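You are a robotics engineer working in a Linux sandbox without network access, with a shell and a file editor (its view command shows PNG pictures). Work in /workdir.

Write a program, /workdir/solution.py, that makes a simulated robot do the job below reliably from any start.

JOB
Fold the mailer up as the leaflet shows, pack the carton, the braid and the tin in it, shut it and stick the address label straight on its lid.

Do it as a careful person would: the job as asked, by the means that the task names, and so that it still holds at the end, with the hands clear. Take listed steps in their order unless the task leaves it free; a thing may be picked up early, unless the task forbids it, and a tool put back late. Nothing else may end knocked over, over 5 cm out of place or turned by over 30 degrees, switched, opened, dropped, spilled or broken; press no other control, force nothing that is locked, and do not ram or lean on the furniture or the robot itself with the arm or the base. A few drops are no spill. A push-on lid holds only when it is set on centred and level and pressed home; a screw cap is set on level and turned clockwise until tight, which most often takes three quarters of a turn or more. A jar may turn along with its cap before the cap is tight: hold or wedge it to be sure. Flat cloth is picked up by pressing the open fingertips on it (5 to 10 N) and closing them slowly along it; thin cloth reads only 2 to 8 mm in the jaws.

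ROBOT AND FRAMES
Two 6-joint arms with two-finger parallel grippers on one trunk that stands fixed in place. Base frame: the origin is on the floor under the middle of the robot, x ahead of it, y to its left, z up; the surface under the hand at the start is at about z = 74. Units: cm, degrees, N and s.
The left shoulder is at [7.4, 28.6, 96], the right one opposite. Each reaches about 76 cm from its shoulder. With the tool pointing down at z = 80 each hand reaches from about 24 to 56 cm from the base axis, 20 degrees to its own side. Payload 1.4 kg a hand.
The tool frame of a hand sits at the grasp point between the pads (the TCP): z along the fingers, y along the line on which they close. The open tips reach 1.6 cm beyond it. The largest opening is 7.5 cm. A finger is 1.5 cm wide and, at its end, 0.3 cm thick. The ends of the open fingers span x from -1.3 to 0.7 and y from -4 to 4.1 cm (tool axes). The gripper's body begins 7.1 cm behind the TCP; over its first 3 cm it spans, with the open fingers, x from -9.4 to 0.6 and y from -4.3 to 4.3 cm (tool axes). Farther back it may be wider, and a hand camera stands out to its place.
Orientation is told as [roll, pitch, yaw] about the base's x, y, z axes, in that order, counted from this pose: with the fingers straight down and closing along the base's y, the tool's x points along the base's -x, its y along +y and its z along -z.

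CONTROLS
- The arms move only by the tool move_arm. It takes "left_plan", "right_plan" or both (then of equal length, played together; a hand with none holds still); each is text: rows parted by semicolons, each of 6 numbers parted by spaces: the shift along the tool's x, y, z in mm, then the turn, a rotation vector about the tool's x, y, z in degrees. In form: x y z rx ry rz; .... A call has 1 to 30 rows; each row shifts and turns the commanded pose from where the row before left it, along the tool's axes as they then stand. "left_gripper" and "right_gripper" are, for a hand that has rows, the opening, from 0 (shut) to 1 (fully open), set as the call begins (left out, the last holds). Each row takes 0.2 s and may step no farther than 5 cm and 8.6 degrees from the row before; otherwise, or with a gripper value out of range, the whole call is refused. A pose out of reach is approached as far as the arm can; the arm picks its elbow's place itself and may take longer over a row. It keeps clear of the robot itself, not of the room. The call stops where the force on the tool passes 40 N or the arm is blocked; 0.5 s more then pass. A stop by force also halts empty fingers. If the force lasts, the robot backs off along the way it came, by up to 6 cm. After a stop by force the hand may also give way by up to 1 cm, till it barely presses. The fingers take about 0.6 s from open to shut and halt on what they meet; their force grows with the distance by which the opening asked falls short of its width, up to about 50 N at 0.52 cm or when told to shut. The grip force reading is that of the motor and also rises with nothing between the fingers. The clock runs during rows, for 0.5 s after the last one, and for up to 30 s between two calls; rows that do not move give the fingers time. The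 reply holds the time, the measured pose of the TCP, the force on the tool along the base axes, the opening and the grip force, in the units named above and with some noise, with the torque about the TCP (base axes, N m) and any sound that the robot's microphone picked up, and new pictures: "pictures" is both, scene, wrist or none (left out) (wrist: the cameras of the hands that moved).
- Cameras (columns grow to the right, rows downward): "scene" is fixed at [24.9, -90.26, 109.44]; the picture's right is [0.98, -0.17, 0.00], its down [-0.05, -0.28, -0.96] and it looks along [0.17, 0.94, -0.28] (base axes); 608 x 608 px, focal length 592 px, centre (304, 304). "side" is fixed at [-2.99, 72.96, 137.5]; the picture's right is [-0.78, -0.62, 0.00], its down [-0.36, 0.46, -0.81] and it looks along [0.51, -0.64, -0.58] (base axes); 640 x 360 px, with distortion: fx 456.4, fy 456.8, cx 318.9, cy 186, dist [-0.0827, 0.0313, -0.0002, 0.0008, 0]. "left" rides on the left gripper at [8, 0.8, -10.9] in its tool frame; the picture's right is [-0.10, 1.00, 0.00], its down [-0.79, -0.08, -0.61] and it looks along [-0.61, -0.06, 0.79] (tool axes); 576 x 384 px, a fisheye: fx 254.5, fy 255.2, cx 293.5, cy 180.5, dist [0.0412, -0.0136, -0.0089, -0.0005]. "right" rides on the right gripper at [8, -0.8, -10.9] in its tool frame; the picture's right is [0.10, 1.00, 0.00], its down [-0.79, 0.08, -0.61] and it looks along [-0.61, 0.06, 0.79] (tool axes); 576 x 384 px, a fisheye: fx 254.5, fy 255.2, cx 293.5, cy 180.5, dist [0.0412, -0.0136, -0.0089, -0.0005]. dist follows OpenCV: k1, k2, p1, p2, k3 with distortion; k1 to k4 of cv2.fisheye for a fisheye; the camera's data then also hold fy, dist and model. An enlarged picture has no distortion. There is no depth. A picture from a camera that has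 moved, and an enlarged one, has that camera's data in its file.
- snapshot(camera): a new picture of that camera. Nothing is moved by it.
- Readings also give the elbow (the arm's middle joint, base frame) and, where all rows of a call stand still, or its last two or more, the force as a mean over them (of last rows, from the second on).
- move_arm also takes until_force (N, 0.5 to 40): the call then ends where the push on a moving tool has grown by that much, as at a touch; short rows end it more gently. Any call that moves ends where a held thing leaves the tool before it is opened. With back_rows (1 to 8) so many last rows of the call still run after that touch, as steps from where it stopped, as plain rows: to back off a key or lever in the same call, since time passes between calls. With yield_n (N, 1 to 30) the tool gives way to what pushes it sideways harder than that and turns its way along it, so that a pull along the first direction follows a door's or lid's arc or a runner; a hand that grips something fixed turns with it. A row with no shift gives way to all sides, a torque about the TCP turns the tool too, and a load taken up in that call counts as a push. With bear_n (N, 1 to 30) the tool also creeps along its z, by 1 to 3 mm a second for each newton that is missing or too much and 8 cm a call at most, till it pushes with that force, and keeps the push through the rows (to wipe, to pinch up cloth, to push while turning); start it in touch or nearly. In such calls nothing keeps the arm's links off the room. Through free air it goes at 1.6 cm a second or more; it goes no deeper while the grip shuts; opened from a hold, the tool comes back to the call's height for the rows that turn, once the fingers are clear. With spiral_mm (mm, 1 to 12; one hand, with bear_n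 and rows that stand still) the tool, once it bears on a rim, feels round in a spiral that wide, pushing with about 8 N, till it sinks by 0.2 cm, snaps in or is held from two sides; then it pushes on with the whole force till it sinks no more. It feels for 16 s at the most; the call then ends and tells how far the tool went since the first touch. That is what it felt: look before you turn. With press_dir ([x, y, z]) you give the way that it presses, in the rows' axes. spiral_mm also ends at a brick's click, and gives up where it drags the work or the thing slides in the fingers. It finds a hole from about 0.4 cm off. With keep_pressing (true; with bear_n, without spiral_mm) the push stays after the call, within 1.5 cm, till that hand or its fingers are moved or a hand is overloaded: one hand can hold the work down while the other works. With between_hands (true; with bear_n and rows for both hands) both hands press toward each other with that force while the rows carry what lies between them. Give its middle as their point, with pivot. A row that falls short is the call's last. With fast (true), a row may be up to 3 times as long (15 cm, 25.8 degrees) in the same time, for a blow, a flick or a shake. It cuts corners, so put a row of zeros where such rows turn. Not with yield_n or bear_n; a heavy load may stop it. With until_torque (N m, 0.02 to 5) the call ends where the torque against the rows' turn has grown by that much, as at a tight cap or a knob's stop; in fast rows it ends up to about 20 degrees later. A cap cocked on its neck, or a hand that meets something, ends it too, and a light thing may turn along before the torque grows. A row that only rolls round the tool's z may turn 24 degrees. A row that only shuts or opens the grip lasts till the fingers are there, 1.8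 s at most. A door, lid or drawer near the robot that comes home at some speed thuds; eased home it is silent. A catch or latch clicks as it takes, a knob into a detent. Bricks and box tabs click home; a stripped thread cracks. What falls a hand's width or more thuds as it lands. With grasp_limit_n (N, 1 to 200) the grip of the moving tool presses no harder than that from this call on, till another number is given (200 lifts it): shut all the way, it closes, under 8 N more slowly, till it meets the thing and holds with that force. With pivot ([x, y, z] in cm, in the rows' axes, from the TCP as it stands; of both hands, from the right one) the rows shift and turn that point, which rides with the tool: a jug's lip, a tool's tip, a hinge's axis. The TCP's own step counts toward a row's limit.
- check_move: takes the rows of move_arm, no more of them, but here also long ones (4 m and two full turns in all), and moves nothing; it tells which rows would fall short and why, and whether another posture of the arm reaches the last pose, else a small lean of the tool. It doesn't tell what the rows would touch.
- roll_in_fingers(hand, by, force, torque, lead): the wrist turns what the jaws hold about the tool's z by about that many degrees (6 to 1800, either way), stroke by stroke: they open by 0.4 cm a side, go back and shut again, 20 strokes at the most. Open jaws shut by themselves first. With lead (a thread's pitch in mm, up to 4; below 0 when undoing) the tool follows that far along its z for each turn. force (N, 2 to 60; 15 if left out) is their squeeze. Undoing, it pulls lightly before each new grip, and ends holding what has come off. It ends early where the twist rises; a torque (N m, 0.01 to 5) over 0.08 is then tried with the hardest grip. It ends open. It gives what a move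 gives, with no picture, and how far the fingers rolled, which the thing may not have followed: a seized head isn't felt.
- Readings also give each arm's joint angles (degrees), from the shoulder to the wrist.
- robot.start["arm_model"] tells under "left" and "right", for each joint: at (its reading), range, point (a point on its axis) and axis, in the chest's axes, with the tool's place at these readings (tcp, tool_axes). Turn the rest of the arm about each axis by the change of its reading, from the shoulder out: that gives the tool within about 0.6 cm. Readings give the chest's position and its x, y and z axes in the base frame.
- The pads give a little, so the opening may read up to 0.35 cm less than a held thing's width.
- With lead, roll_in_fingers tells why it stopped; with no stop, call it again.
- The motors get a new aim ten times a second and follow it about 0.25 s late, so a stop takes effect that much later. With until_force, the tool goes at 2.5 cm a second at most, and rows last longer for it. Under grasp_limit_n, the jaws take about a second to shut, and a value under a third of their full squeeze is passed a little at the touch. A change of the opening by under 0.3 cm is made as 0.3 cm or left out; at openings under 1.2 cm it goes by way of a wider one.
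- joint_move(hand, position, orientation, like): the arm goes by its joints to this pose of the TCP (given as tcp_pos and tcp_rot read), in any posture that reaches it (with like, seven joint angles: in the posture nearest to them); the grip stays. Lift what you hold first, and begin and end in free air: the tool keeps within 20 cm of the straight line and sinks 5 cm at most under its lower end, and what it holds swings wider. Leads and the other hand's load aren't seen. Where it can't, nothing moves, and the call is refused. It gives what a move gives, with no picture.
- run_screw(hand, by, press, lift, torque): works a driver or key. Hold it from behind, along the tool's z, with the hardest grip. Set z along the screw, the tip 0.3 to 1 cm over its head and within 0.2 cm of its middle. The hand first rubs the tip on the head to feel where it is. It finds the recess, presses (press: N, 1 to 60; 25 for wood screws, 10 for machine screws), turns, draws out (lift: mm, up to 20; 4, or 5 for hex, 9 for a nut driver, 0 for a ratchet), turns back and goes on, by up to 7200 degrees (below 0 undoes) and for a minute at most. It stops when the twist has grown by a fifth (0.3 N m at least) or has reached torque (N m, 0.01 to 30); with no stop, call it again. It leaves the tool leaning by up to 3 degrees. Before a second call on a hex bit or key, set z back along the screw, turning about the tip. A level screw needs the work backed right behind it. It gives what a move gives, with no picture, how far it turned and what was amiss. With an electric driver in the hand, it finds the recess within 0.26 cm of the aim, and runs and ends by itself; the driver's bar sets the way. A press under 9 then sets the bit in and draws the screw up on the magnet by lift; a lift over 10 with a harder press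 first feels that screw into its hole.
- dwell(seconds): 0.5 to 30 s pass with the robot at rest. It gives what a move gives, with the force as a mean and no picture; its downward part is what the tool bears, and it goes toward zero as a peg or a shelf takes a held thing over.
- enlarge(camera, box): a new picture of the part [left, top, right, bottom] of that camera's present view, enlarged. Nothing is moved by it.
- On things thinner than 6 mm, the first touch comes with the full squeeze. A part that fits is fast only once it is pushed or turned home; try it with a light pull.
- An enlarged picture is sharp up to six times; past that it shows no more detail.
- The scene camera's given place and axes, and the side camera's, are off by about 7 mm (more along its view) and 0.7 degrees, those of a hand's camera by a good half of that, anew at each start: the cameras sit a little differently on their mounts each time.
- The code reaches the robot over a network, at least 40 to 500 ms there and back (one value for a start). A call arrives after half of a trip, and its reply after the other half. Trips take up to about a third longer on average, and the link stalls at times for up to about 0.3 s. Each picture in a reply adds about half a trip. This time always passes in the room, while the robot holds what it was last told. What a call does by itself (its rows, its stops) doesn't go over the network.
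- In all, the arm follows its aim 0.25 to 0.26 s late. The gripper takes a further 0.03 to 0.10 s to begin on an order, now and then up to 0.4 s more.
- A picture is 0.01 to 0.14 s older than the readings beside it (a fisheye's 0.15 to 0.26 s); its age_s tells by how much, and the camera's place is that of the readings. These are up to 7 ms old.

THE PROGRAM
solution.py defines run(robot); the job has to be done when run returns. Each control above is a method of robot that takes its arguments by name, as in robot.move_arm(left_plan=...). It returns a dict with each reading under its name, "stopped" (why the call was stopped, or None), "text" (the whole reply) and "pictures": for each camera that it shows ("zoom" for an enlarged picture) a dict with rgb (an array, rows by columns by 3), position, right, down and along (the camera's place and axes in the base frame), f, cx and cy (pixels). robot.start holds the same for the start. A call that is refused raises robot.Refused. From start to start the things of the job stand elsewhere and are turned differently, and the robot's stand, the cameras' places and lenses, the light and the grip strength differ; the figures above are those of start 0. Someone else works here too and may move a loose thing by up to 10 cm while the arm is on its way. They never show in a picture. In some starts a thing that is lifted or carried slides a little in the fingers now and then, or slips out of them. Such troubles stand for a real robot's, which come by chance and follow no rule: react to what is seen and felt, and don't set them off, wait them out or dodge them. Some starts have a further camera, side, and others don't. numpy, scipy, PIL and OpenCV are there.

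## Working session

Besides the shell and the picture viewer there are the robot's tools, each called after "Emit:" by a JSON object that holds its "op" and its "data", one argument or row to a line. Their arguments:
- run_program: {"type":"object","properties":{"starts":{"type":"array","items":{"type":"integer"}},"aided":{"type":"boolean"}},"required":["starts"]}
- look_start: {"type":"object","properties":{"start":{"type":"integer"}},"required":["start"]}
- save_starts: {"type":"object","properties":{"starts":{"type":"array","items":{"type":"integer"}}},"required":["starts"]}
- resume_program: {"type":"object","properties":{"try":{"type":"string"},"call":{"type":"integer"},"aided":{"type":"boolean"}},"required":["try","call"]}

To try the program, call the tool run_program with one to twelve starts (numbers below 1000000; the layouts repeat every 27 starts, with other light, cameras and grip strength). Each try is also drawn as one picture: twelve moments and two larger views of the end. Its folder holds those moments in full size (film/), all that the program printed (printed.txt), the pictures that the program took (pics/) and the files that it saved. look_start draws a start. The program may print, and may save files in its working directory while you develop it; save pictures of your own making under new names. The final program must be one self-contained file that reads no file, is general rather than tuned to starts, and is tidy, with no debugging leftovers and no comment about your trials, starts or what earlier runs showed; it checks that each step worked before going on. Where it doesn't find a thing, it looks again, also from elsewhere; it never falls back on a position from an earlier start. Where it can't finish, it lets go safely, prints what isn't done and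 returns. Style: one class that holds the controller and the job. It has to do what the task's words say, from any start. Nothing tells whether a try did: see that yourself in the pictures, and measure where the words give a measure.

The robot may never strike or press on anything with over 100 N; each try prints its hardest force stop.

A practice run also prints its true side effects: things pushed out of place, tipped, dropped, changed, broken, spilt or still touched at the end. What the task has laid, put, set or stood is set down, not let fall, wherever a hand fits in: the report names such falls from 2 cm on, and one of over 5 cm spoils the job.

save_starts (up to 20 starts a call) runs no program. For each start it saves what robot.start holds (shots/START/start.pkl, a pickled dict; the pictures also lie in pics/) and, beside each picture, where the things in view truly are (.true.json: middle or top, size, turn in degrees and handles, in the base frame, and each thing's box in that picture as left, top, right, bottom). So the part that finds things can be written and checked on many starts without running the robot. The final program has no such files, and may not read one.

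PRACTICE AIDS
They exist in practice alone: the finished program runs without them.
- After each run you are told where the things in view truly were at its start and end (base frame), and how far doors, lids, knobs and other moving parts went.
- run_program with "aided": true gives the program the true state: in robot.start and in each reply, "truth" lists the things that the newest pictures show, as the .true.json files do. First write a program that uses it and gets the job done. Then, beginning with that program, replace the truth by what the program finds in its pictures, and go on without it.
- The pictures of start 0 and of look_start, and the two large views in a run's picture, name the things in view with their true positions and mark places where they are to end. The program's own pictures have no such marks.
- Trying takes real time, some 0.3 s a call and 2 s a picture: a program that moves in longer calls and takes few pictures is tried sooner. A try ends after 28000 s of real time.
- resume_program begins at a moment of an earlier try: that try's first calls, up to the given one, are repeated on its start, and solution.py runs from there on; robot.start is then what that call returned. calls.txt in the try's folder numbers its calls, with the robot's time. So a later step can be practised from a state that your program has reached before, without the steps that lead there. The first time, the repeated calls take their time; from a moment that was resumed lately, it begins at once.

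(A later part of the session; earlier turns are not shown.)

```bash
cd /workdir; cat src/2_drag.py src/3_fold.py
```

```text
    # ------------------------------------------------------------ placing the blank

    def look_around(self):
        """Brings the hands over the table and takes the first pictures."""
        def station(x, y, z, axes):
            return {hand: self.to_base(pose((SIDE[hand] * y, x, z), axes(hand)), (0, 0, -90)) for hand in HANDS}

        stations = [station(30, 13, 25, across),
                    station(36, 20, 20, lambda hand: along(hand, 0, 10)),
                    station(33, 24, 21, lambda hand: across(hand, 0, -8))]
        ways = {}
        for hand in HANDS:
            now, goal = self.joints(hand), self.inverse(hand, *stations[0][hand][:2])[0]
            ways[hand] = [self.forward(hand, now + (goal - now) * t)[:2] + (np.zeros(6),) for t in (.25, .5, .75)]
        self.drive(ways, step=4)
        for _ in range(2):
            things = slate_things(self.survey(stations), self.place)
            sides = [[thing for thing in things if g * (thing[:, 1].mean() - self.place[1]) > 15] for g in (-1, 1)]
            if all(sides):
                self.tray, self.feeder = (min(side, key=lambda thing: np.linalg.norm(thing.mean(0) - self.place[:2]))
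                                          for side in sides)
                return
            stations = [station(32, 16, 27, across), station(38, 30, 24, lambda hand: across(hand, 0, -8))]
        raise Trouble('the tray and the label feeder were not both found')

    def crowding(self, places, outline):
        """By how much points (u + iv) of the mailer, at each of these places, come too near the tray and the feeder."""
        spots = (places[..., :2] @ [1, 1j])[..., None] + np.exp(1j * np.radians(places[..., 2:])) * outline
        rows, columns = np.clip(spots.real * 4, 0, 399).astype(int), np.clip(spots.imag * 4 + 300, 0, 599).astype(int)
        total = 0
        for thing, room in ((self.tray, 1), (self.feeder, 2)):
            inside = cv2.fillPoly(np.zeros((400, 600), np.uint8), [np.int32(thing[:, ::-1] * 4 + [300, 0])], 1)
            distance = (ndimage.distance_transform_edt(1 - inside) - ndimage.distance_transform_edt(inside)) / 4
            total = total + np.maximum(0, room - distance[rows, columns].min(-1)) ** 1.5
        return total

    def free_place(self, outline, x, y):
        """A place near (x, y), square to the robot, at which these points of the mailer have room."""
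        places = np.stack(np.meshgrid(x + np.arange(-1.5, 3, .5), np.arange(-16, 16.1, .5), np.arange(-100, -79, 2.5)), -1)
        cost = 12 * self.crowding(places, outline) + np.abs(places - [x, y, -90]) @ [3, 1, .7]
        return places.reshape(-1, 3)[cost.argmin()]

    def sliding_path(self, goal):
        """Places through which the blank gets to the goal without sweeping anything aside."""
        detours = np.stack(np.meshgrid(np.arange(-8, 7, 2), np.arange(-8, 9, 2), [-.35, 0, .35]), -1).reshape(-1, 3)
        vias = (self.place + goal) / 2 + detours * [1, 1, goal[2] - self.place[2]]
        paths = np.concatenate([np.linspace(self.place, vias, 7, axis=1), np.linspace(vias, goal, 7, axis=1)[:, 1:]], 1)
        cost = 10 * self.crowding(paths, BLANK).sum(1) + np.abs(detours) @ [1, 1, 6] + 5 * np.maximum(0, 33 - vias[:, 0])
        return paths[cost.argmin(), ::3]

    def press_points(self, path):
        """Two points of the blank, one for each hand, that stay in easy reach all along the path."""
        card = np.zeros((200, 200), np.uint8)
        for panel in PANELS.values():
            cv2.fillPoly(card, [np.int32(np.array(panel[3])[:, ::-1] * 3 + 100)], 1)
        card, best = cv2.erode(card, np.ones((9, 9))), (np.inf, None)
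        for u, v, slant in np.ndindex(7, 6, 7):
            line = spin(Z * (10 * slant - 30 - 90 - (path[0, 2] + path[-1, 2]) / 2))[:, 0]
            points = {hand: np.array([2 * u - 6, 2 * v - 6, CARD]) + SIDE[hand] * 9.5 * line for hand in HANDS}
            if all(card[tuple(np.int32(point[:2] * 3 + 100))] for point in points.values()):
                cost = .1 * np.hypot(2 * u - 6, 2 * v - 9) + .3 * abs(slant - 3)
                for hand, point in points.items():
                    spots = np.array([origin + axes @ point for origin, axes in map(frame_of, path)])
                    far = np.linalg.norm(spots[:, :2] - self.arms[hand]['points'][0, :2], axis=1).max()
                    cost += max(0, far - 46) ** 1.5 / 2 + 2 * max(0, 30 - spots[:, 0].min())
                best = min(best, (cost, points), key=lambda choice: choice[0])
        return best[1]

    def slide(self, path):
        """Drags the flat blank along a path with a fingertip of each hand."""
        square, ways = (0, 0, -90), {}
        for hand, point in self.press_points(path).items():
            spots = [spin(Z * 90) @ (origin + axes @ point - TABLE * Z) for origin, axes in map(frame_of, path)]

            def at(k, up=0, push=(0, 0, 0), hand=hand, spots=spots):
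                pitch = self.least_pitch(hand, lambda p: [pose(spots[k] + z * Z, across(hand, 12, p)) for z in (0, 6)],
                                         range(0, 46, 5), square)
                return self.to_base(pose(spots[k] + up * Z, across(hand, 12, pitch), tip_for(pitch), push), square)

            pulls = [7 * step / max(.4, np.linalg.norm(step)) - 8 * Z for step in np.diff(spots, axis=0)]
            last = len(spots) - 1
            ways[hand] = ([at(0, 7), at(0, 1)], [at(0, -.2), at(0, -.1, -8 * Z), at(0, -.1, pulls[0])],
                          [at(k + 1, -.1, pull) for k, pull in enumerate(pulls)],
                          [at(last, -.1, -8 * Z), at(last, .3), at(last, 1), at(last, 8)])
        for k, (step, hold) in enumerate(((3, 0), (.4, 0), (1, 1), (3, 0))):
            self.drive({hand: ways[hand][k] for hand in HANDS}, {hand: 0 for hand in HANDS}, step, hold)

    def station(self, u, v, z, axes):
        return {hand: self.to_base(pose((SIDE[hand] * u, v, z), axes(hand))) for hand in HANDS}

    def square_up(self):
        """Brings the blank to its working place and calibrates the arms there."""
        elbow_room = [u + 1j * v for u in (-23, 19) for v in range(-10, 17, 2)]
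        goal = self.free_place(np.r_[BLANK, elbow_room], np.clip(37, self.place[0] - 12, self.place[0] + 4), 0)
        for _ in range(4):
            if (np.abs(goal - self.place) < [.8, .8, 2]).all():
                break
            self.slide(self.sliding_path(goal))
            self.place = goal
            self.survey([self.station(11, -6, 17, lambda hand: across(hand, 5, -5))])
        else:
            raise Trouble('the blank would not slide to its working place')
        self.survey([self.station(15, -4, 11, lambda hand: along(hand, 0, 15)),
                     self.station(9, -6, 12, lambda hand: along(hand, 25, -5)),
                     self.station(12, -1, 10, lambda hand: across(hand, 35, 0)),
                     self.station(10, 2, 12, lambda hand: across(hand, 10, 25))])

    # ------------------------------------------------------------ folding the box

    def measure(self, hands, name, candidates):
        """Looks at one crease and gives its angle."""
        views = [self.view(hand) for hand in hands]
        self.angles[name] = likeliest(views, self.place, self.angles, name, candidates)
        self.locate(views, [name])
        return self.angles[name]

    def astray(self, hand):
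        """How far the hand is from where it was sent."""
        return np.linalg.norm(self.where(hand)[0] - self.aim[hand][0])

    def bite(self, hand, at, edge, gap, top=40, force=12):
        """Catches a flat flap's edge with a finger pad and bends it up far enough to stay off the table."""
        self.go(hand, at(0, edge + .45, 8, up=9), grip=gap)
        for _ in range(3):
            self.go(hand, at(0, edge + .45, 8, up=1.2))
            self.go(hand, at(0, edge + .45, 8), at(0, edge + .45, 8, down=12), step=.3)
            self.work(hand, at(0, edge, 8, inward=force, down=9), step=.3, hold=1)
            self.work(hand, at(0, edge, 8, inward=force, down=1),
                      *[at(a, edge, 8, inward=force, onward=3) for a in range(10, top + 1, 10)])
            caught = self.astray(hand) < 2.2
            self.work(hand, at(top, edge, 8, inward=3, onward=3), at(top - 4, edge + 1.2, 8), at(15, edge + 1.2, 15))
            if caught:
                break

    def crease_back_ear(self, hand):
        """Folds a back ear right over, so that it springs back to stand upright."""
        g, v, edge, gap, name = SIDE[hand], 7.5, 4.65, 4.5, f'{hand} back ear'

        def path(pitch):
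            return arc((g * EAR, v, 0), g * U, across(hand, 0, pitch), gap, tip_for(pitch)[0])

        at = path(self.least_pitch(hand, lambda p: [path(p)(0, edge, 8), path(p)(0, edge, 8, up=9), path(p)(90, edge, 28)],
                                   range(5, 41, 5)))
        for _ in range(5):
            self.pin(OTHER[hand], -g * 2.5, v)
            if self.angles.get(name, 0) < 12:
                self.bite(hand, at, edge, gap)
            else:
                self.go(hand, at(15, edge + 1.2, 20, up=8), at(15, edge + 1.2, 20), grip=gap)
            self.go(hand, at(3, edge + .7, 28), at(6, edge - .4, 28), *[at(a, edge - .8, 28) for a in (20, 35, 50)],
                    *[at(a, edge - 1.1, 28 + (a - 65) / 12, up=.15) for a in range(65, 166, 20)],
                    at(180, edge - 1.1, 37, down=3, up=.6), step=1, hold=2)
            self.peek(hand)
            self.go(hand, *[at(a, edge - .5, 30, up=.3) for a in (150, 120, 90, 65)], at(65, edge + 4, 20), step=2)
            self.unpin()
            if self.measure(HANDS, name, range(0, 131, 5)) > 65:
                return
        raise Trouble(f'the {name} would not fold')

    def park(self, hand, axes, u=18, v=-3, z=14, grip=None):
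        self.go(hand, pose((SIDE[hand] * u, v, z), axes), grip=grip)

    def stand_front_wall(self):
        """Folds the front wall well over toward the base, so that it springs back to stand nearly upright."""
        edge, gap = LID - WALL, 4.5
        first, at = (arc((u, -WALL, 0), -V, along('right', 30), gap, .7) for u in (3, 6))
        self.park('right', across('right', 10))
        self.park('right', along('right'), v=-9)
        for _ in range(4):
            self.pin('left', 1.5, 0, 30, force=13)
            self.bite('right', first, edge, gap, 30, 15)
            self.unpin(3)
            self.pin('left', -4, 2.5, 15, force=13, above=3)
            self.work('right', at(10, edge + 1.2, 20), at(2, edge + .7, 20), at(2, edge - .4, 20),
                      *[at(a, edge - .9, 20, onward=4) for a in (12, 20, 35, 50, 70, 85, 100)],
                      *[at(a, edge - 1.2, 20 + (a - 100) / 4, onward=push) for a, push in ((115, 4), (130, 6), (145, 10))],
                      step=1, hold=1)
            self.robot.dwell(seconds=20)
            self.peek('right')
            self.work('right', *[at(a, edge - 1, 20 + max(0, a - 100) / 4) for a in range(130, 54, -15)],
                      at(55, edge + 2.5, 10, up=4), step=2)
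            self.unpin()
            if self.measure(HANDS, 'front', range(0, 91, 5)) > 60:
                self.park('left', across('left', 15))
                self.park('left', along('left', 22), 14, -8)
                return
        raise Trouble('the front wall would not fold')

    def on_front_wall(self, hand, u, z, push=(0, 0, 0)):
        """The pose in which the jaws straddle the front wall and hold it nearly upright."""
        turn = spin(U * 3)
        return pose(turn @ (SIDE[hand] * u, 0, z) - WALL * V, turn @ along(hand, 40), (-.6, 0, TIP), push)

    def crease_front_ear(self, hand):
        """While one hand holds the front wall, the other sweeps its ear inward and pinches it flat."""
        g, holder, gap, radius, turn = SIDE[hand], OTHER[hand], 4.8, 3.3, spin(U * 3)

        def at(angle, up=0):
            return pose(turn @ (g * (EAR + radius * cos(angle)), radius * sin(angle), 3) + (0, -WALL, up),
                        turn @ along(hand, np.interp(angle, (-35, 60), (22, 40))), (-.6, -g * gap / 2, TIP))

        hold, pinch = self.on_front_wall(holder, 3, 4.5), self.on_front_wall(hand, 5.8, 3)
        self.move({holder: [self.on_front_wall(holder, 3, 11)], hand: [lifted(at(-35, 8), -2 * V)]}, {holder: 4, hand: gap})
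        self.go(holder, hold)
        self.go(holder, hold, grip=0, hold=4, grasp_limit_n=40)
        self.move({holder: [self.on_front_wall(holder, 3, 4.5, -7 * Z)], hand: [lifted(at(-35), -2 * V)]}, step=1.5)
        self.go(hand, *[at(a) for a in range(-30, 136, 15)], step=1)
        self.go(hand, pinch, grip=0, hold=4, step=.5, grasp_limit_n=25)
        self.robot.dwell(seconds=1.5)
        self.go(hand, pinch, *[at(a) for a in range(135, 59, -15)], at(60, 8), grip=gap, step=1.5)
        self.go(holder, hold)
        self.go(holder, hold, hold, hold, self.on_front_wall(holder, 3, 11), grip=3)
        self.angles[f'{hand} front ear'] = 94
        self.locate([self.view(hand) for hand in HANDS], ['front', f'{hand} front ear'])

    def on_back_ear(self, hand, angle, pitch, down=0, back=0):
        """The pose in which the jaws straddle a back ear while the back wall stands at this angle."""
        axes = across(hand, 0, pitch)
        return pose(spin(U * angle) @ (SIDE[hand] * EAR, 4.6, 2.8) + (0, WALL, CARD / 2) - back * axes[:, 2], axes,
                    (0, 0, 0), -down * Z)

    def raise_back_wall(self):
        """Turns the back wall upright by its ears, hand over hand; the left hand then keeps it there."""
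        self.move({hand: [pose((SIDE[hand] * 14, -4, 16), along(hand)), pose((SIDE[hand] * 13, 0, 15), across(hand, 0, 10))]
                   for hand in HANDS})
        angle, before = 0, None
        for hand, until in (('left', 36), ('right', 72), ('left', 89)):
            first = self.least_pitch(hand, lambda p: [self.on_back_ear(hand, angle, p, back=b) for b in (0, 6)],
                                     range(45 - until + angle, 46, 3))
            self.go(hand, *[self.on_back_ear(hand, angle, first, back=b) for b in (7, 3)], grip=3)
            self.go(hand, self.on_back_ear(hand, angle, first), step=1)
            self.go(hand, self.on_back_ear(hand, angle, first), grip=0, hold=4, grasp_limit_n=200)
            if before:
                self.go(OTHER[hand], before(), before(), before(), before(back=7), grip=3)
            self.go(hand, *[self.on_back_ear(hand, a, first + a - angle, 3) for a in np.linspace(angle, until, 5)], step=1)
            self.peek(hand)
            before = lambda back=0, state=(hand, until, first + until - angle): self.on_back_ear(*state, back=back)
            angle = until
        self.holding = 'left', before()
        self.hold(9)
        self.peek('left')
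        self.zoom()

    def held(self, down, roll=0, inward=0):
        """The holding hand's pose when it presses the box down or rolls it up on its own side."""
        hand, (tcp, axes, _) = self.holding
        edge, turn = SIDE[hand] * OUTER * U, spin(V * SIDE[hand] * roll)
        return edge + turn @ (tcp - edge), turn @ axes, np.r_[-SIDE[hand] * inward, 0, -down, 0, 0, 0]

    def hold(self, down, roll=0):
        self.go(self.holding[0], self.held(down, roll), step=1)

    def let_go(self, hand, *onward, gap=3):
        """Opens the jaws where they are, lifts them off the wall that they held and goes on."""
        here = lifted(self.to_mailer(self.aim[hand]), 0)
        self.go(hand, here)
        self.go(hand, here, here, here, lifted(here, (0, -1.5, 8.5)), *onward, grip=gap, step=2.5)

    def on_side(self, hand, u, z, tilt=0, gap=0):
        """The pose with the inner fingertip at a point, leaning back far enough to clear the lid."""
        return pose((SIDE[hand] * u, .4, z), across(hand, tilt, 32), (0, SIDE[hand] * gap / 2, TIP))

    def round_side(self, hand, z, angle, radius, *rest):
        """The same, with the point given by its angle and radius from a crease of the outer wall."""
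        return self.on_side(hand, OUTER + radius * cos(angle), z + radius * sin(angle), *rest)

    def roll_side(self, hand):
        """Gets under a side strip while the other hand tips the box, and stands it up against the ears."""
        holder, gap = OTHER[hand], 5.4

        def at(*place):
            return self.round_side(hand, *place)

        self.move({hand: [self.on_side(hand, 20, 13, 25), self.on_side(hand, 26, 8, 40)],
                   holder: [self.held(3), self.held(2, 8)]}, {hand: 0})
        self.go(hand, self.on_side(hand, 26, 2.6, 45), self.on_side(hand, 22.4, 2.6, 45), step=1.5)
        self.move({hand: [at(0, 14, 13, 45)], holder: [self.held(3), self.held(12)]}, step=1)
        self.go(hand, *[at(0, a, 13, 45) for a in (22, 33, 45)], step=1.5)
        self.peek(hand)
        self.go(hand, at(0, 50, 12.8, 40, gap), grip=gap, step=1)
        self.go(hand, at(0, 65, 12.5, 38, gap), at(0, 80, 11.5, 35, gap), at(0, 87, 10.5, 35, gap), step=1.5)
        self.move({hand: [at(HEIGHT, *place, gap) for place in ((100, 3.1, 35), (120, 3.3, 32), (140, 3.7, 27))],
                   holder: [self.held(12, 0, push) for push in (3, 5, 4)]}, step=1)
        self.peek(hand)

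    def gap(self, hand):
        return self.reply[f'{hand}_finger_gap']

    def seat_tab(self, hand):
        """Rolls the inner wall down between the open jaws and pinches it until its tab is in the slot."""
        gap = 5.4

        def palm(up, down=0):
            return pose((SIDE[hand] * 9, -4.4, HEIGHT + .35 + up), across(hand, 0, 41), (.6, 0, -7.1), -down * Z)

        self.move({hand: [self.round_side(hand, HEIGHT, *place, gap) for place in ((160, 4.2, 20), (180, 4.7, 13))],
                   OTHER[hand]: [self.held(12, 0, 2), self.held(12)]}, step=1)
        self.go(hand, *[self.on_side(hand, *place, gap) for place in ((4.5, 5.5, 5), (4.3, 3, 0), (4.3, 1.6, 0))], step=1)
        self.peek(hand)
        self.go(hand, self.on_side(hand, 6.7, 1.5, 0, 2.8), grip=2.8, hold=1, step=.7)
        self.go(hand, self.on_side(hand, 8.8, 1.5), grip=0, hold=5, grasp_limit_n=30)
        self.peek(hand)
        if self.gap(hand) < 1.3:
            self.go(hand, self.on_side(hand, 8.9, 1.5), self.on_side(hand, 8.9, 1.5), palm(.5), grip=1.8, step=1)
            self.go(hand, palm(0), palm(0, 8), step=.4, hold=1)
            self.go(hand, palm(0, 8), grip=0, hold=6)
            self.peek(hand)
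            self.go(hand, palm(0, 8), grip=2.4, hold=2)
        seated = self.gap(hand) < 2.5
        self.let_go(hand)
        return seated

    def lock_side(self, hand):
        """Presses the rolled side wall down until its tab clicks."""
        g, clicks = SIDE[hand], self.clicks

        def top(up, down=0):
            return pose((g * 8.8, 0, HEIGHT + .15 + up), along(hand, 4, 8), push=-down * Z)

        for _ in range(3):
            if self.seat_tab(hand):
                self.go(hand, lifted(top(4), 2 * g * U), top(2), top(.9), grip=0)
                for force in (10, 14, 18):
                    self.go(hand, top(0), top(0, force), step=.4, hold=2)
                    self.peek(hand)
                    if self.clicks > clicks:
                        self.go(hand, top(0), top(3), lifted(top(5), 4 * g * U), pose((g * 13, -1, 13), across(hand, 0, 20)))
                        self.angles.update({f'{hand} {name}': 90 for name in ('outer', 'top', 'inner')})
                        return
                self.go(hand, top(0), top(6))
            self.go(hand, self.on_side(hand, 14, 14, 35, 5.4), self.on_side(hand, 14, 8.5, 35, 5.4), grip=5.4)
            self.go(hand, self.on_side(hand, 6, 9.3, 30, 5.4), step=1.5)
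        raise Trouble(f'the {hand} side wall would not lock')

    def take_by_side(self, hand):
        """Pinches a finished side wall."""
        grip = self.on_side(hand, 9, 3)
        self.go(hand, lifted(grip, (0, -1.5, 8)), grip=4)
        self.go(hand, grip, step=1.5)
        self.go(hand, grip, grip=0, hold=4, grasp_limit_n=200)
        self.holding = hand, grip

    def change_hands(self):
        """The right hand takes the box over and slides it to where the left strip has room."""
        self.take_by_side('right')
        self.let_go('left', pose((-13, -3, 16), across('left', 0, 12)))
        self.angles.update(back=88, front=88)
        self.locate([self.view('left')], ['lid'], (20, 12, 8, 4, 3))
        room = [u + 1j * v for u in range(-37, 13, 2) for v in range(-8, 7, 2)]
        self.shift_box(self.free_place(room, 37.5, 0))
        self.locate([self.view('left')], ['lid'], (20, 12, 8, 4, 3))

    def shift_box(self, goal):
        """Slides the box over the table with the hand that holds it."""
        self.drive({self.holding[0]: [self.to_base(self.held(0), place) for place in np.linspace(self.place, goal, 5)]},
                   step=1.5, hold=2)
        self.place = np.array(goal, float)
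```

```bash
cd /workdir; cat src/4_pack.py src/5_lid.py src/6_label.py; echo ------; cat exp.py; echo -----; cat devh.py; cat stages0.txt; cat b.sh lg.sh
```

```text
    # ------------------------------------------------------------ packing

    def good_evidence(self, view, name):
        """The evidence for one of the goods, leaving out the mailer."""
        mailer = cv2.dilate(cover(view, mailer_rims(self.place, self.angles)), np.ones((15, 15)))
        return good_evidence(view, name) * (1 - mailer)

    def sight_good(self, name):
        view = self.view('right')
        place, share = find_good(view, self.good_evidence(view, name), name)
        self.log('== good', name, place, round(share, 2))
        return place if share > .3 else None

    def search_good(self, name):
        """Looks over the tray and round it until one of the goods is seen; gives its place."""
        middle, shoulder = self.tray.mean(0), self.arms['right']['points'][0, :2]
        for spot in middle + np.array([(3, 0), (-5, 5), (10, 7), (8, -9), (-6, -9)]):
            out = unit(spot - shoulder)
            place = np.r_[shoulder + out * np.clip((spot - shoulder) @ out, 28, 48), np.degrees(np.arctan2(*out[::-1])) - 90]

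            def at(pitch):
                return pose(15 * Z, across('right', 0, pitch))

            self.drive({'right': self.swing('right', at(self.least_pitch('right', lambda p: [at(p)], range(0, 46, 5), place)),
                                            place)}, {'right': OPENING}, step=4)
            place = self.sight_good(name)
            if place is not None:
                return place
        return None

    @staticmethod
    def on_good(u, v, z):
        """The pose that holds one of the goods with its underside's middle at a point."""
        return pose((u, v + .3, z + .7), across('right', 0, 34))

    def pick_good(self, name, place):
        """Closes in on one of the goods, looking again on the way, and lifts it; gives its place if that worked."""
        width = GOODS[name][0][0]
        for look, up in enumerate((7, 3.2, 3.2, 3.2, 3.2)):
            turns = np.arange(0, 360, 20 if name == 'tin' else 180)
            rooms = [min(6, self.leeway('right', [self.on_good(0, 0, z) for z in (0, 7)], place + turn * Z))
                     - .01 * np.linalg.norm(spin_of(self.aim['right'][1].T @ self.to_base(self.on_good(0, 0, 0), place + turn * Z)[1]))
                     for turn in turns]
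            place = place + turns[np.argmax(rooms)] * Z
            self.drive({'right': self.swing('right', self.on_good(0, 0, TRAY + up), place)}, {'right': width + 1.8})
            seen = self.sight_good(name)
            if seen is None:
                return None
            change = np.r_[seen[:2] - place[:2], 0 if name == 'tin' else (seen[2] - place[2] + 90) % 180 - 90]
            place = place + change
            if look and (np.abs(change) < [1, 1, 10]).all():
                break
        else:
            return None
        self.go('right', self.on_good(0, 0, TRAY + 2), self.on_good(0, 0, TRAY), place=place, step=.7, hold=1)
        self.go('right', self.on_good(0, 0, TRAY), place=place, grip=0, hold=9, grasp_limit_n=7)
        self.zoomb((*place[:2], 2))
        self.go('right', self.on_good(0, 0, TRAY + 3), place=place, step=1)
        return place if self.holds_good(name) else None

    def holds_good(self, name):
        return abs(self.gap('right') - GOODS[name][0][0]) < .7

    def slid_by(self, name):
        """How far the held thing sits along v and up from where it was meant to, and by how much it tips."""
        view = self.view('right')
        tcp, tool, _ = self.on_good(0, 0, 0)
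        level = view['tool'][1] @ tool.T

        def frame_at(x):
            return view['tool'][0] + level @ (np.r_[0, x[:2]] - tcp), level @ spin(U * x[2])

        x, share = fit_good(view, self.good_evidence(view, name), name, frame_at, [.3, .3, 4])
        self.log('== slid', x, round(share, 2))
        return x

    def pack_good(self, name, u, floor):
        """Takes one of the goods from the tray and sets it down in the box."""
        v = .3
        for _ in range(4):
            place = self.search_good(name)
            if place is None:
                raise Trouble(f'the {name} was not found')
            if self.pick_good(name, place) is None:
                continue
            self.carrying = name
            self.drive({'right': self.swing('right', self.on_good(20, -3, 9))})
            self.slid_by(name)
            self.go('right', self.on_good(12, -2, 9.5), self.on_good(u, -1, 9.5), self.on_good(u, v, 8.5), step=2.5)
            self.zoom()
            self.go('right', self.on_good(u, v, floor + 2), self.on_good(u, v, floor + .1), step=.8, hold=1)
            self.zoom(); self.peek('right')
            self.carrying = None
            self.go('right', *[self.on_good(u, v, floor + .1)] * 3, self.on_good(u, v, floor + 2), self.on_good(u, v, 8),
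                    self.on_good(u + 5, -2, 9.5), self.on_good(16, -3, 10), grip=self.gap('right') + .8, step=2)
            return
        raise Trouble(f'the {name} could not be packed')

    def pack(self):
        self.pack_good('carton', -2.9, CARD)
        self.pack_good('braid', 3.1, CARD)
        self.pack_good('tin', -2.9, CARD + THICK)

    # ------------------------------------------------------------ shutting the lid

    def lid_frame(self, name, **angles):
        return panel_frames({**self.angles, **angles})[name]

    def on_lid(self, point, axes, part=(0, 0, TIP), push=(0, 0, 0), **angles):
        """A pose that rides on the lid: the point as on the flat blank, the axes as for the upright lid."""
        turn, shift = self.lid_frame('lid', **angles)
        return pose(shift + turn @ point, turn @ spin(-90 * U) @ axes, part, push)

    def pinch_lid(self, hand, out=0, push=(0, 0, 0), **angles):
        """The pose in which the jaws straddle the lid's side, over its wing."""
        return self.on_lid((SIDE[hand] * (5.5 + out), LID + 6.2, 0), along(hand, 68), push=push, **angles)

    def take_by_lid(self, hand):
        self.go(hand, pose((SIDE[hand] * 16, -3, 18), along(hand, 30)), lifted(self.pinch_lid(hand, 11), 3 * Z), grip=5)
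        self.go(hand, self.pinch_lid(hand, .6), step=2)
        self.go(hand, self.pinch_lid(hand, .6), grip=0, hold=4, grasp_limit_n=200)
        self.go(hand, self.pinch_lid(hand, .6, -4 * Z))

    def by_wing(self, hand, angle, out=0, gap=5.5):
        """The pose with the front fingertip on a wing that stands at this angle."""
        g = SIDE[hand]
        return self.on_lid((g * (WING + 3.8 * cos(angle) + out), LID + 5.8, 3.8 * sin(angle)), along(hand, 68), (0, g * gap / 2, TIP))

    def crease_wing(self, hand):
        """Sweeps a wing inward and pinches it flat on the lid."""
        self.go(hand, self.by_wing(hand, -25, 4), grip=5.5)
        self.go(hand, *[self.by_wing(hand, a) for a in range(-25, 136, 16)], step=1)
        self.peek(hand)
        self.go(hand, self.pinch_lid(hand), grip=0, hold=4, step=.5, grasp_limit_n=200)
        self.peek(hand)

    def crease_wings(self):
        """Creases both wings so that they spring back about square to the lid; the left hand keeps hold of it."""
        self.take_by_lid('left')
        self.go('right', pose((17, -3, 17), along('right', 30)), self.by_wing('right', 20, 5), grip=5.5)
        self.crease_wing('right')
        self.go('left', self.pinch_lid('left', .6))
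        self.go('left', *[self.pinch_lid('left', .6)] * 3, self.pinch_lid('left', 10.5), grip=4)
        self.crease_wing('left')
        self.go('right', self.pinch_lid('right'), *[self.by_wing('right', a) for a in range(135, 74, -15)],
                self.by_wing('right', 75, 5), grip=5.5, step=1.5)
        self.angles.update({'left wing': 172, 'right wing': 102})
        self.peek('right')

    def shut_lid(self):
        """Brings the lid down, folds the tuck in behind the front wall and presses the lid home."""
        axes = along('right', 35, 15)

        def poke(name, v, force=0, off=0, **angles):
            turn, shift = self.lid_frame(name, **angles)
            return pose(shift + turn @ (1, v, -CARD / 2 - off), axes, tip_for(35), force * turn[:, 2])

        def tuck(angle, lid=48, force=6, off=0):
            return poke('tuck', TUCK + 4.8, force, off, lid=lid, tuck=angle)

        def top(lid, force=0, off=0):
            return poke('lid', TUCK - 1.5, force, off, lid=lid)

        def holder(lid, *push):
            return self.pinch_lid('left', 0, push, lid=lid)

        self.move({'left': [holder(a, 0, 0, -4) for a in range(0, 49, 8)],
                   'right': [lifted(tuck(0, force=0), (15, 0, 3))]}, {'right': 0}, step=1.5)
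        self.peek('right')
        self.zoom((0, 0, 8))
        self.go('right', tuck(0, force=0, off=3), tuck(0, force=0, off=.5), step=2)
        for angles in (range(10, 61, 10), range(70, 116, 9)):
            way = [tuck(a) for a in angles]
            self.move({'right': way, 'left': [holder(48, 0, -.7 * target[2][1], -4) for target in way]}, step=1, hold=1)
            self.peek('right')
        self.zoom((0, 0, 8))
        self.move({'right': [tuck(115, a) for a in (54, 60)], 'left': [holder(a, 0, -4, -4) for a in (54, 60)]}, step=.7, hold=1)
        self.peek('right')
        self.zoom((0, 0, 8))
        self.move({'right': [tuck(110, 60, 0, 1), lifted(tuck(100, 60, 0, 1), 6 * Z), top(60, 0, 2)], 'left': [holder(60, 0, 0, -4)]})
        self.go('right', top(60), top(62, 3), step=.7)
        self.peek('right')
        self.go('left', holder(60, 0, 0, 0), holder(60, 0, 0, 0), self.pinch_lid('left', 9, lid=60), grip=2.2, step=1)
        self.peek('left')
        self.zoom((0, 0, 8))
        self.go('right', *[top(a, 3) for a in range(66, 91, 6)], step=.5)
        self.peek('right')
        self.go('right', top(91, 12), hold=3)
        self.peek('right')
        self.go('right', top(90), top(80), top(70), top(60), step=1, hold=3)
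        self.peek('right')
        self.zoom((0, 0, 8))

    # ------------------------------------------------------------ the label

    def spot_label(self):
        """Looks at the feeder until the label is seen from straight in front of it; gives its place."""
        place, sure = np.r_[self.feeder.mean(0) - (4, 0), -90], False
        for up in (9, 5, 5, 12, 5, 5):
            def at(pitch):
                return pose((0, -3.2, FEEDER + up), across('left', 0, pitch))

            pitch = self.least_pitch('left', lambda p: [at(p)], range(0, 46, 5), place)
            self.drive({'left': self.swing('left', at(pitch), place)}, {'left': OPENING}, step=4)
            seen, share = find_label(self.view('left'), place, FEEDER)
            self.log('== label', seen, share)
            if share > .6:
                if sure and (np.abs(seen - place) < [1.5, 1.5, 6]).all():
                    return seen
                place = seen
            sure = share > .6
        raise Trouble('the label was not found')
------
def x2(self):
    self.go('left', pose((-13, -3, 16), across('left', 0, 12)), grip=7.5)
    self.let_go('right', pose((13, -3, 16), across('right', 0, 12))); self.holding = None
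    self.angles['lid'] = 0; self.angles['back'] = 89.5; self.angles['front'] = 89
    self.locate([self.view(h) for h in HANDS], ['lid'], (20, 12, 8, 4, 3))
Dev.x2 = x2

def zoomb(self, P, half=8, cam='scene'):
    pl=self.place; self.place=np.zeros(3); self.zoom(P,half,cam); self.place=pl
Dev.zoomb=zoomb
def x3(self):
    self.go('right',pose((14,-3,17),across('right',0,12)))
    self.go('left',pose((-18,-3,18),across('left',0,12)))
    self.label=self.spot_label()
Dev.x3 = x3
def x4(self):
    L=self.label; th=45; R=edgewise(10,th,-1); low=np.array([0,-2.4,FEEDER+.1]); tip=np.array([0,-1.45-1.5*cos(th),FEEDER+1.5*sin(th)]); P=(*L[:2],7.5); back=-unit(R[:,2]*[1,1,0])
    self.drive({'left':self.swing('left',pose(low+4*back+5*Z,R),L)},{'left':3})
    self.go('left',pose(low+3.5*back,R),place=L,step=2)
    self.go('left',pose(low,R),place=L,step=.7,hold=1); self.zoomb(P)
    self.go('left',pose(tip,R),place=L,grip=0,hold=5,step=.4,grasp_limit_n=20); self.zoomb(P)
    self.go('left',pose(tip+(0,0,2),R),place=L,step=.5)
    self.go('left',pose(tip+(0,0,8),R),place=L,step=1); self.zoomb(P+3*Z)
Dev.x4 = x4
def x5(self):
    R=edgewise(10,40,-1); top=HEIGHT+.15; P=(2.6,0,8)
    def at(v,z): return pose((2.6,v,top+z),R)
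    self.go('right',pose((11,-2,17),across('right',10,5)),grip=7.5)
    self.angles.update({'lid':91,'tuck':88,'left wing':103,'right wing':103})
    self.locate([self.view('right')],[],(20,12,8,4,3))
    self.go('right',pose((13,3,12),along('right',40)))
    self.drive({'left':self.swing('left',pose((-12,-3,top+9),R))})
    self.go('left',at(-.6,7),hold=1); self.zoom(P,9); self.view('right')
    self.go('left',at(-.6,5.1),step=.5); self.zoom(P,9); self.view('right')
    self.go('left',at(-1.8,3.3),at(-2.3,1.1),step=.5); self.zoom(P,9); self.view('right')
Dev.x5 = x5
def x6(self):
    R=edgewise(10,40,-1); top=HEIGHT+.15; P=(2.6,0,8)
    def at(v,z): return pose((2.6,v,top+z),R)
    def dab(v,up=0,f=0): return pose((2.6,v,top+up),along('right',40,-8),tip_for(30),-f*Z)
    self.go('right',dab(2.8,3),dab(2.8,1),grip=0)
    self.go('right',dab(2.8),dab(2.8,0,4),step=.4,hold=2); self.zoom(P,9)
    self.go('left',at(-2.3,1.1),grip=1,hold=3); self.zoom(P,9)
    self.go('left',at(-5,1.3),step=.4); self.zoom(P,9)
    self.go('left',at(-7,2),at(-7,8),step=1.5); self.go('right',dab(2.8),dab(2.8,3));self.zoom(P,9); self.view('right')
Dev.x6 = x6
def x7(self):
    self.go('left',pose((-22,-5,16),across('left',0,12)))
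Dev.x7 = x7
def x8(self):
    self.go('right',pose((13,-3,16),along('right')),pose((-3,-1,15),along('right')),grip=7.5); self.view('right'); self.zoomh('right',(0,0,1),11)
Dev.x8 = x8
-----


# ======== dev harness
import pickle, glob, time, traceback
np.set_printoptions(precision=2, suppress=True, linewidth=200)
class Spy:
    def __init__(s, robot): s.r = robot; s.calls = 0; s.start = robot.start; s.Refused = robot.Refused; s.f = open('log.txt', 'w'); s.truth = {}
    def log(s, *a): print(*a, file=s.f, flush=True)
    def __getattr__(s, k):
        def call(**kw):
            r = getattr(s.r, k)(**kw); s.calls += 1; s.last = r
            if k in ('snapshot', 'enlarge') and r.get('truth'):
                T = {t['name']: t for t in r['truth']}; s.truth.update(T)
                s.log('   T', s.calls, ' '.join(''.join(w[0] for w in k[7:].replace('wing', 'Wing').split()) + '=%.1f' % t['now'] for k, t in sorted(T.items()) if abs(t.get('now', 0)) > .5), [T['mailer'][k] for k in ('centre', 'yaw', 'tilt')] if 'mailer' in T else '')
            return r
        return call
class Dev(MailerJob):
    def log(self, *a): self.robot.log(*a)
    def drive(self, ways, *a, **k):
        try: super().drive(ways, *a, **k)
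        finally:
            for h in ways:
                p, R, _ = self.to_mailer(self.where(h)); pa, Ra, _ = self.to_mailer(ways[h][-1]); r = self.reply
                self.log(self.robot.calls, h[0], 't', r['t'], 'aim', pa + 1.6 * Ra[:, 2], 'err', p - pa, 'rot', np.round(spin_of(R @ Ra.T), 1), 'F', np.round(np.array(r[h + '_force']) @ frame_of(self.place)[1]), 'g', r[h + '_finger_gap'], r[h + '_grasp_force'], (r['stopped'] or '')[:60], r.get('heard', ''),
                         *[l[:4] + l[50:130] for l in r['text'].split('\n') if 'short' in l])
    def calibrate(self, s):
        x, m = super().calibrate(s); self.log('== cal', len(s[-1]['views']), round(m, 2), x[:16], x[16:32], x[32:]); return x, m
    def view(self, hand):
        v = super().view(hand); self.keep(v); return v
    def keep(self, v):
        self.robot.kept = self.robot.__dict__.get('kept', []) + [dict({k: x for k, x in v.items() if k not in ('light', 'brown', 'rgb')}, rgb=self.robot.last['pictures'][v['hand']]['rgb'], place=self.place.copy(), angles=dict(self.angles), truth=self.robot.last.get('truth'), call=self.robot.calls)]
    def locate(self, views, creases=(), *a, **k):
        sh = super().locate(views, creases, *a, **k); self.log('== loc %.2f' % sh, self.place, {n: round(float(self.angles[n])) for n in creases}); return sh
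    def free_place(self, o, *a):
        g = super().free_place(o, *a); self.log('== goal', g, self.crowding(g[None], o)); return g
    def zoom(self, pt=(0, 0, 5), half=16, cam='scene'):
        c = self.scene; o, B = frame_of(self.place); q = np.array([c['right'], c['down'], c['along']]) @ (o + B @ pt - c['position'])
        x, y = q[:2] / q[2] * c['f'] + [c['cx'], c['cy']]; w = half * c['f'] / q[2]; x = np.clip(x, w, 608 - w); y = np.clip(y, w, 608 - w)
        self.robot.enlarge(camera=cam, box=[int(x - w), int(y - w), int(x + w), int(y + w)])
    def peek(self, hand='left'): self.robot.snapshot(camera=hand)
def stages(robot, names):
    t0 = time.time(); spy = Spy(robot); k0 = 0
    if robot.start['t'] > .5:
        files = sorted(glob.glob('/workdir/runs/*/ck_*.pkl'))[::-1]
        key = '_%.1f_%.0f.pkl' % (robot.start['t'], 0)
        cand = [(abs(float(f.split('_')[-2]) - robot.start['t']), i, f) for i, f in enumerate(files)]
        for _, _, f in sorted(cand):
            d = pickle.load(open(f, 'rb'))
            if np.allclose(d['pos'], robot.start['left_tcp_pos'] + robot.start['right_tcp_pos'], atol=.3): break
        job = Dev.__new__(Dev); job.__dict__.update(MailerJob(spy).__dict__ if 'arm_model' in robot.start else {'carrying': None}); job.__dict__.update(d['state']); job.robot, job.reply = spy, robot.start; spy.calls, k0 = d['calls'], d['k']
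    else:
        job = Dev(spy); job.scene = {k: v for k, v in robot.start['pictures']['scene'].items() if k != 'rgb'}
    try:
        for k, name in enumerate(names):
            if k < k0: continue
            spy.log('==', name, 'from call', spy.calls, 'real %.0f' % (time.time() - t0))
            exec(name if '(' in name else 'job.' + name + '()', dict(globals(), job=job))
            job.reply = spy.dwell(seconds=.5)
            state = {k: v for k, v in job.__dict__.items() if k not in ('robot', 'reply')}
            pickle.dump(dict(pos=job.reply['left_tcp_pos'] + job.reply['right_tcp_pos'], state=state, calls=spy.calls, k=k + 1), open('ck_%d_%.1f_0.pkl' % (k, job.reply['t']), 'wb'))
    except Exception as e:
        spy.log('ERR', repr(e), *[f'{f.name}:{f.lineno}' for f in traceback.extract_tb(e.__traceback__)[2:]]); job.zoom(half=22)
    spy.log('== end at call', spy.calls, 'real %.0f' % (time.time() - t0)); pickle.dump(spy.__dict__.get('kept', []), open('kept.pkl', 'wb'))
def zoomh(job, hand, pt, half=4):
    v = job.corrected(job.raw_view(hand)); o, B = frame_of(job.place); P = o + B @ np.array(pt, float)
    x, y = project(v, P[None])[0]; w = half * v['f'] / np.linalg.norm(P - v['position']); x = np.clip(x, w, 576 - w); y = np.clip(y, w, 384 - w)
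    job.robot.enlarge(camera=hand, box=[int(x - w), int(y - w), int(x + w), int(y + w)])
Dev.zoomh = zoomh
look_around; square_up; crease_back_ear('right'); crease_back_ear('left'); stand_front_wall; crease_front_ear('left'); crease_front_ear('right'); raise_back_wall; roll_side('right'); lock_side('right'); change_hands; roll_side('left'); lock_side('left')
#!/bin/bash
# ./b.sh "stage; stage(args)"  -> dev solution.py
cd /workdir; cat src/[0-8]_*.py devh.py exp.py > solution.py
python3 - "$1" >> solution.py <<'P'
import sys
print('def run(robot): stages(robot,%r)'%[('job.'+s.strip() if '(' in s else s.strip()) for s in sys.argv[1].split(';')])
P
python3 -c "import solution"
#!/bin/bash
# ./lg.sh [pattern] [n last runs]: log (T lines, stage marks, and matching lines)
for d in $(ls -d /workdir/runs/* | tail -${2:-1}); do [ ${2:-1} -gt 1 ] && echo "#### $d"
cat $d/log.txt | sed -e 's/  */ /g; s/\[ /[/g; s/ \]/]/g; s/\. / /g; s/\.\]/]/g' -e 's/ t [0-9.]* / /' -e 's/ rot \[[^]]*\]//' | awk -v p="${1:-NONE}" '/^ T/{if(!nt){t=$0; sub(/^ T [0-9]* /,"",t); if(t!=lt){if(prev!="")print prev; print}; lt=t}; prev=""; next} /^==|ERR|stop|short|click/||$0~p{print; prev=""; next} {prev=$0}' nt=$NT | cut -c1-260; done
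```

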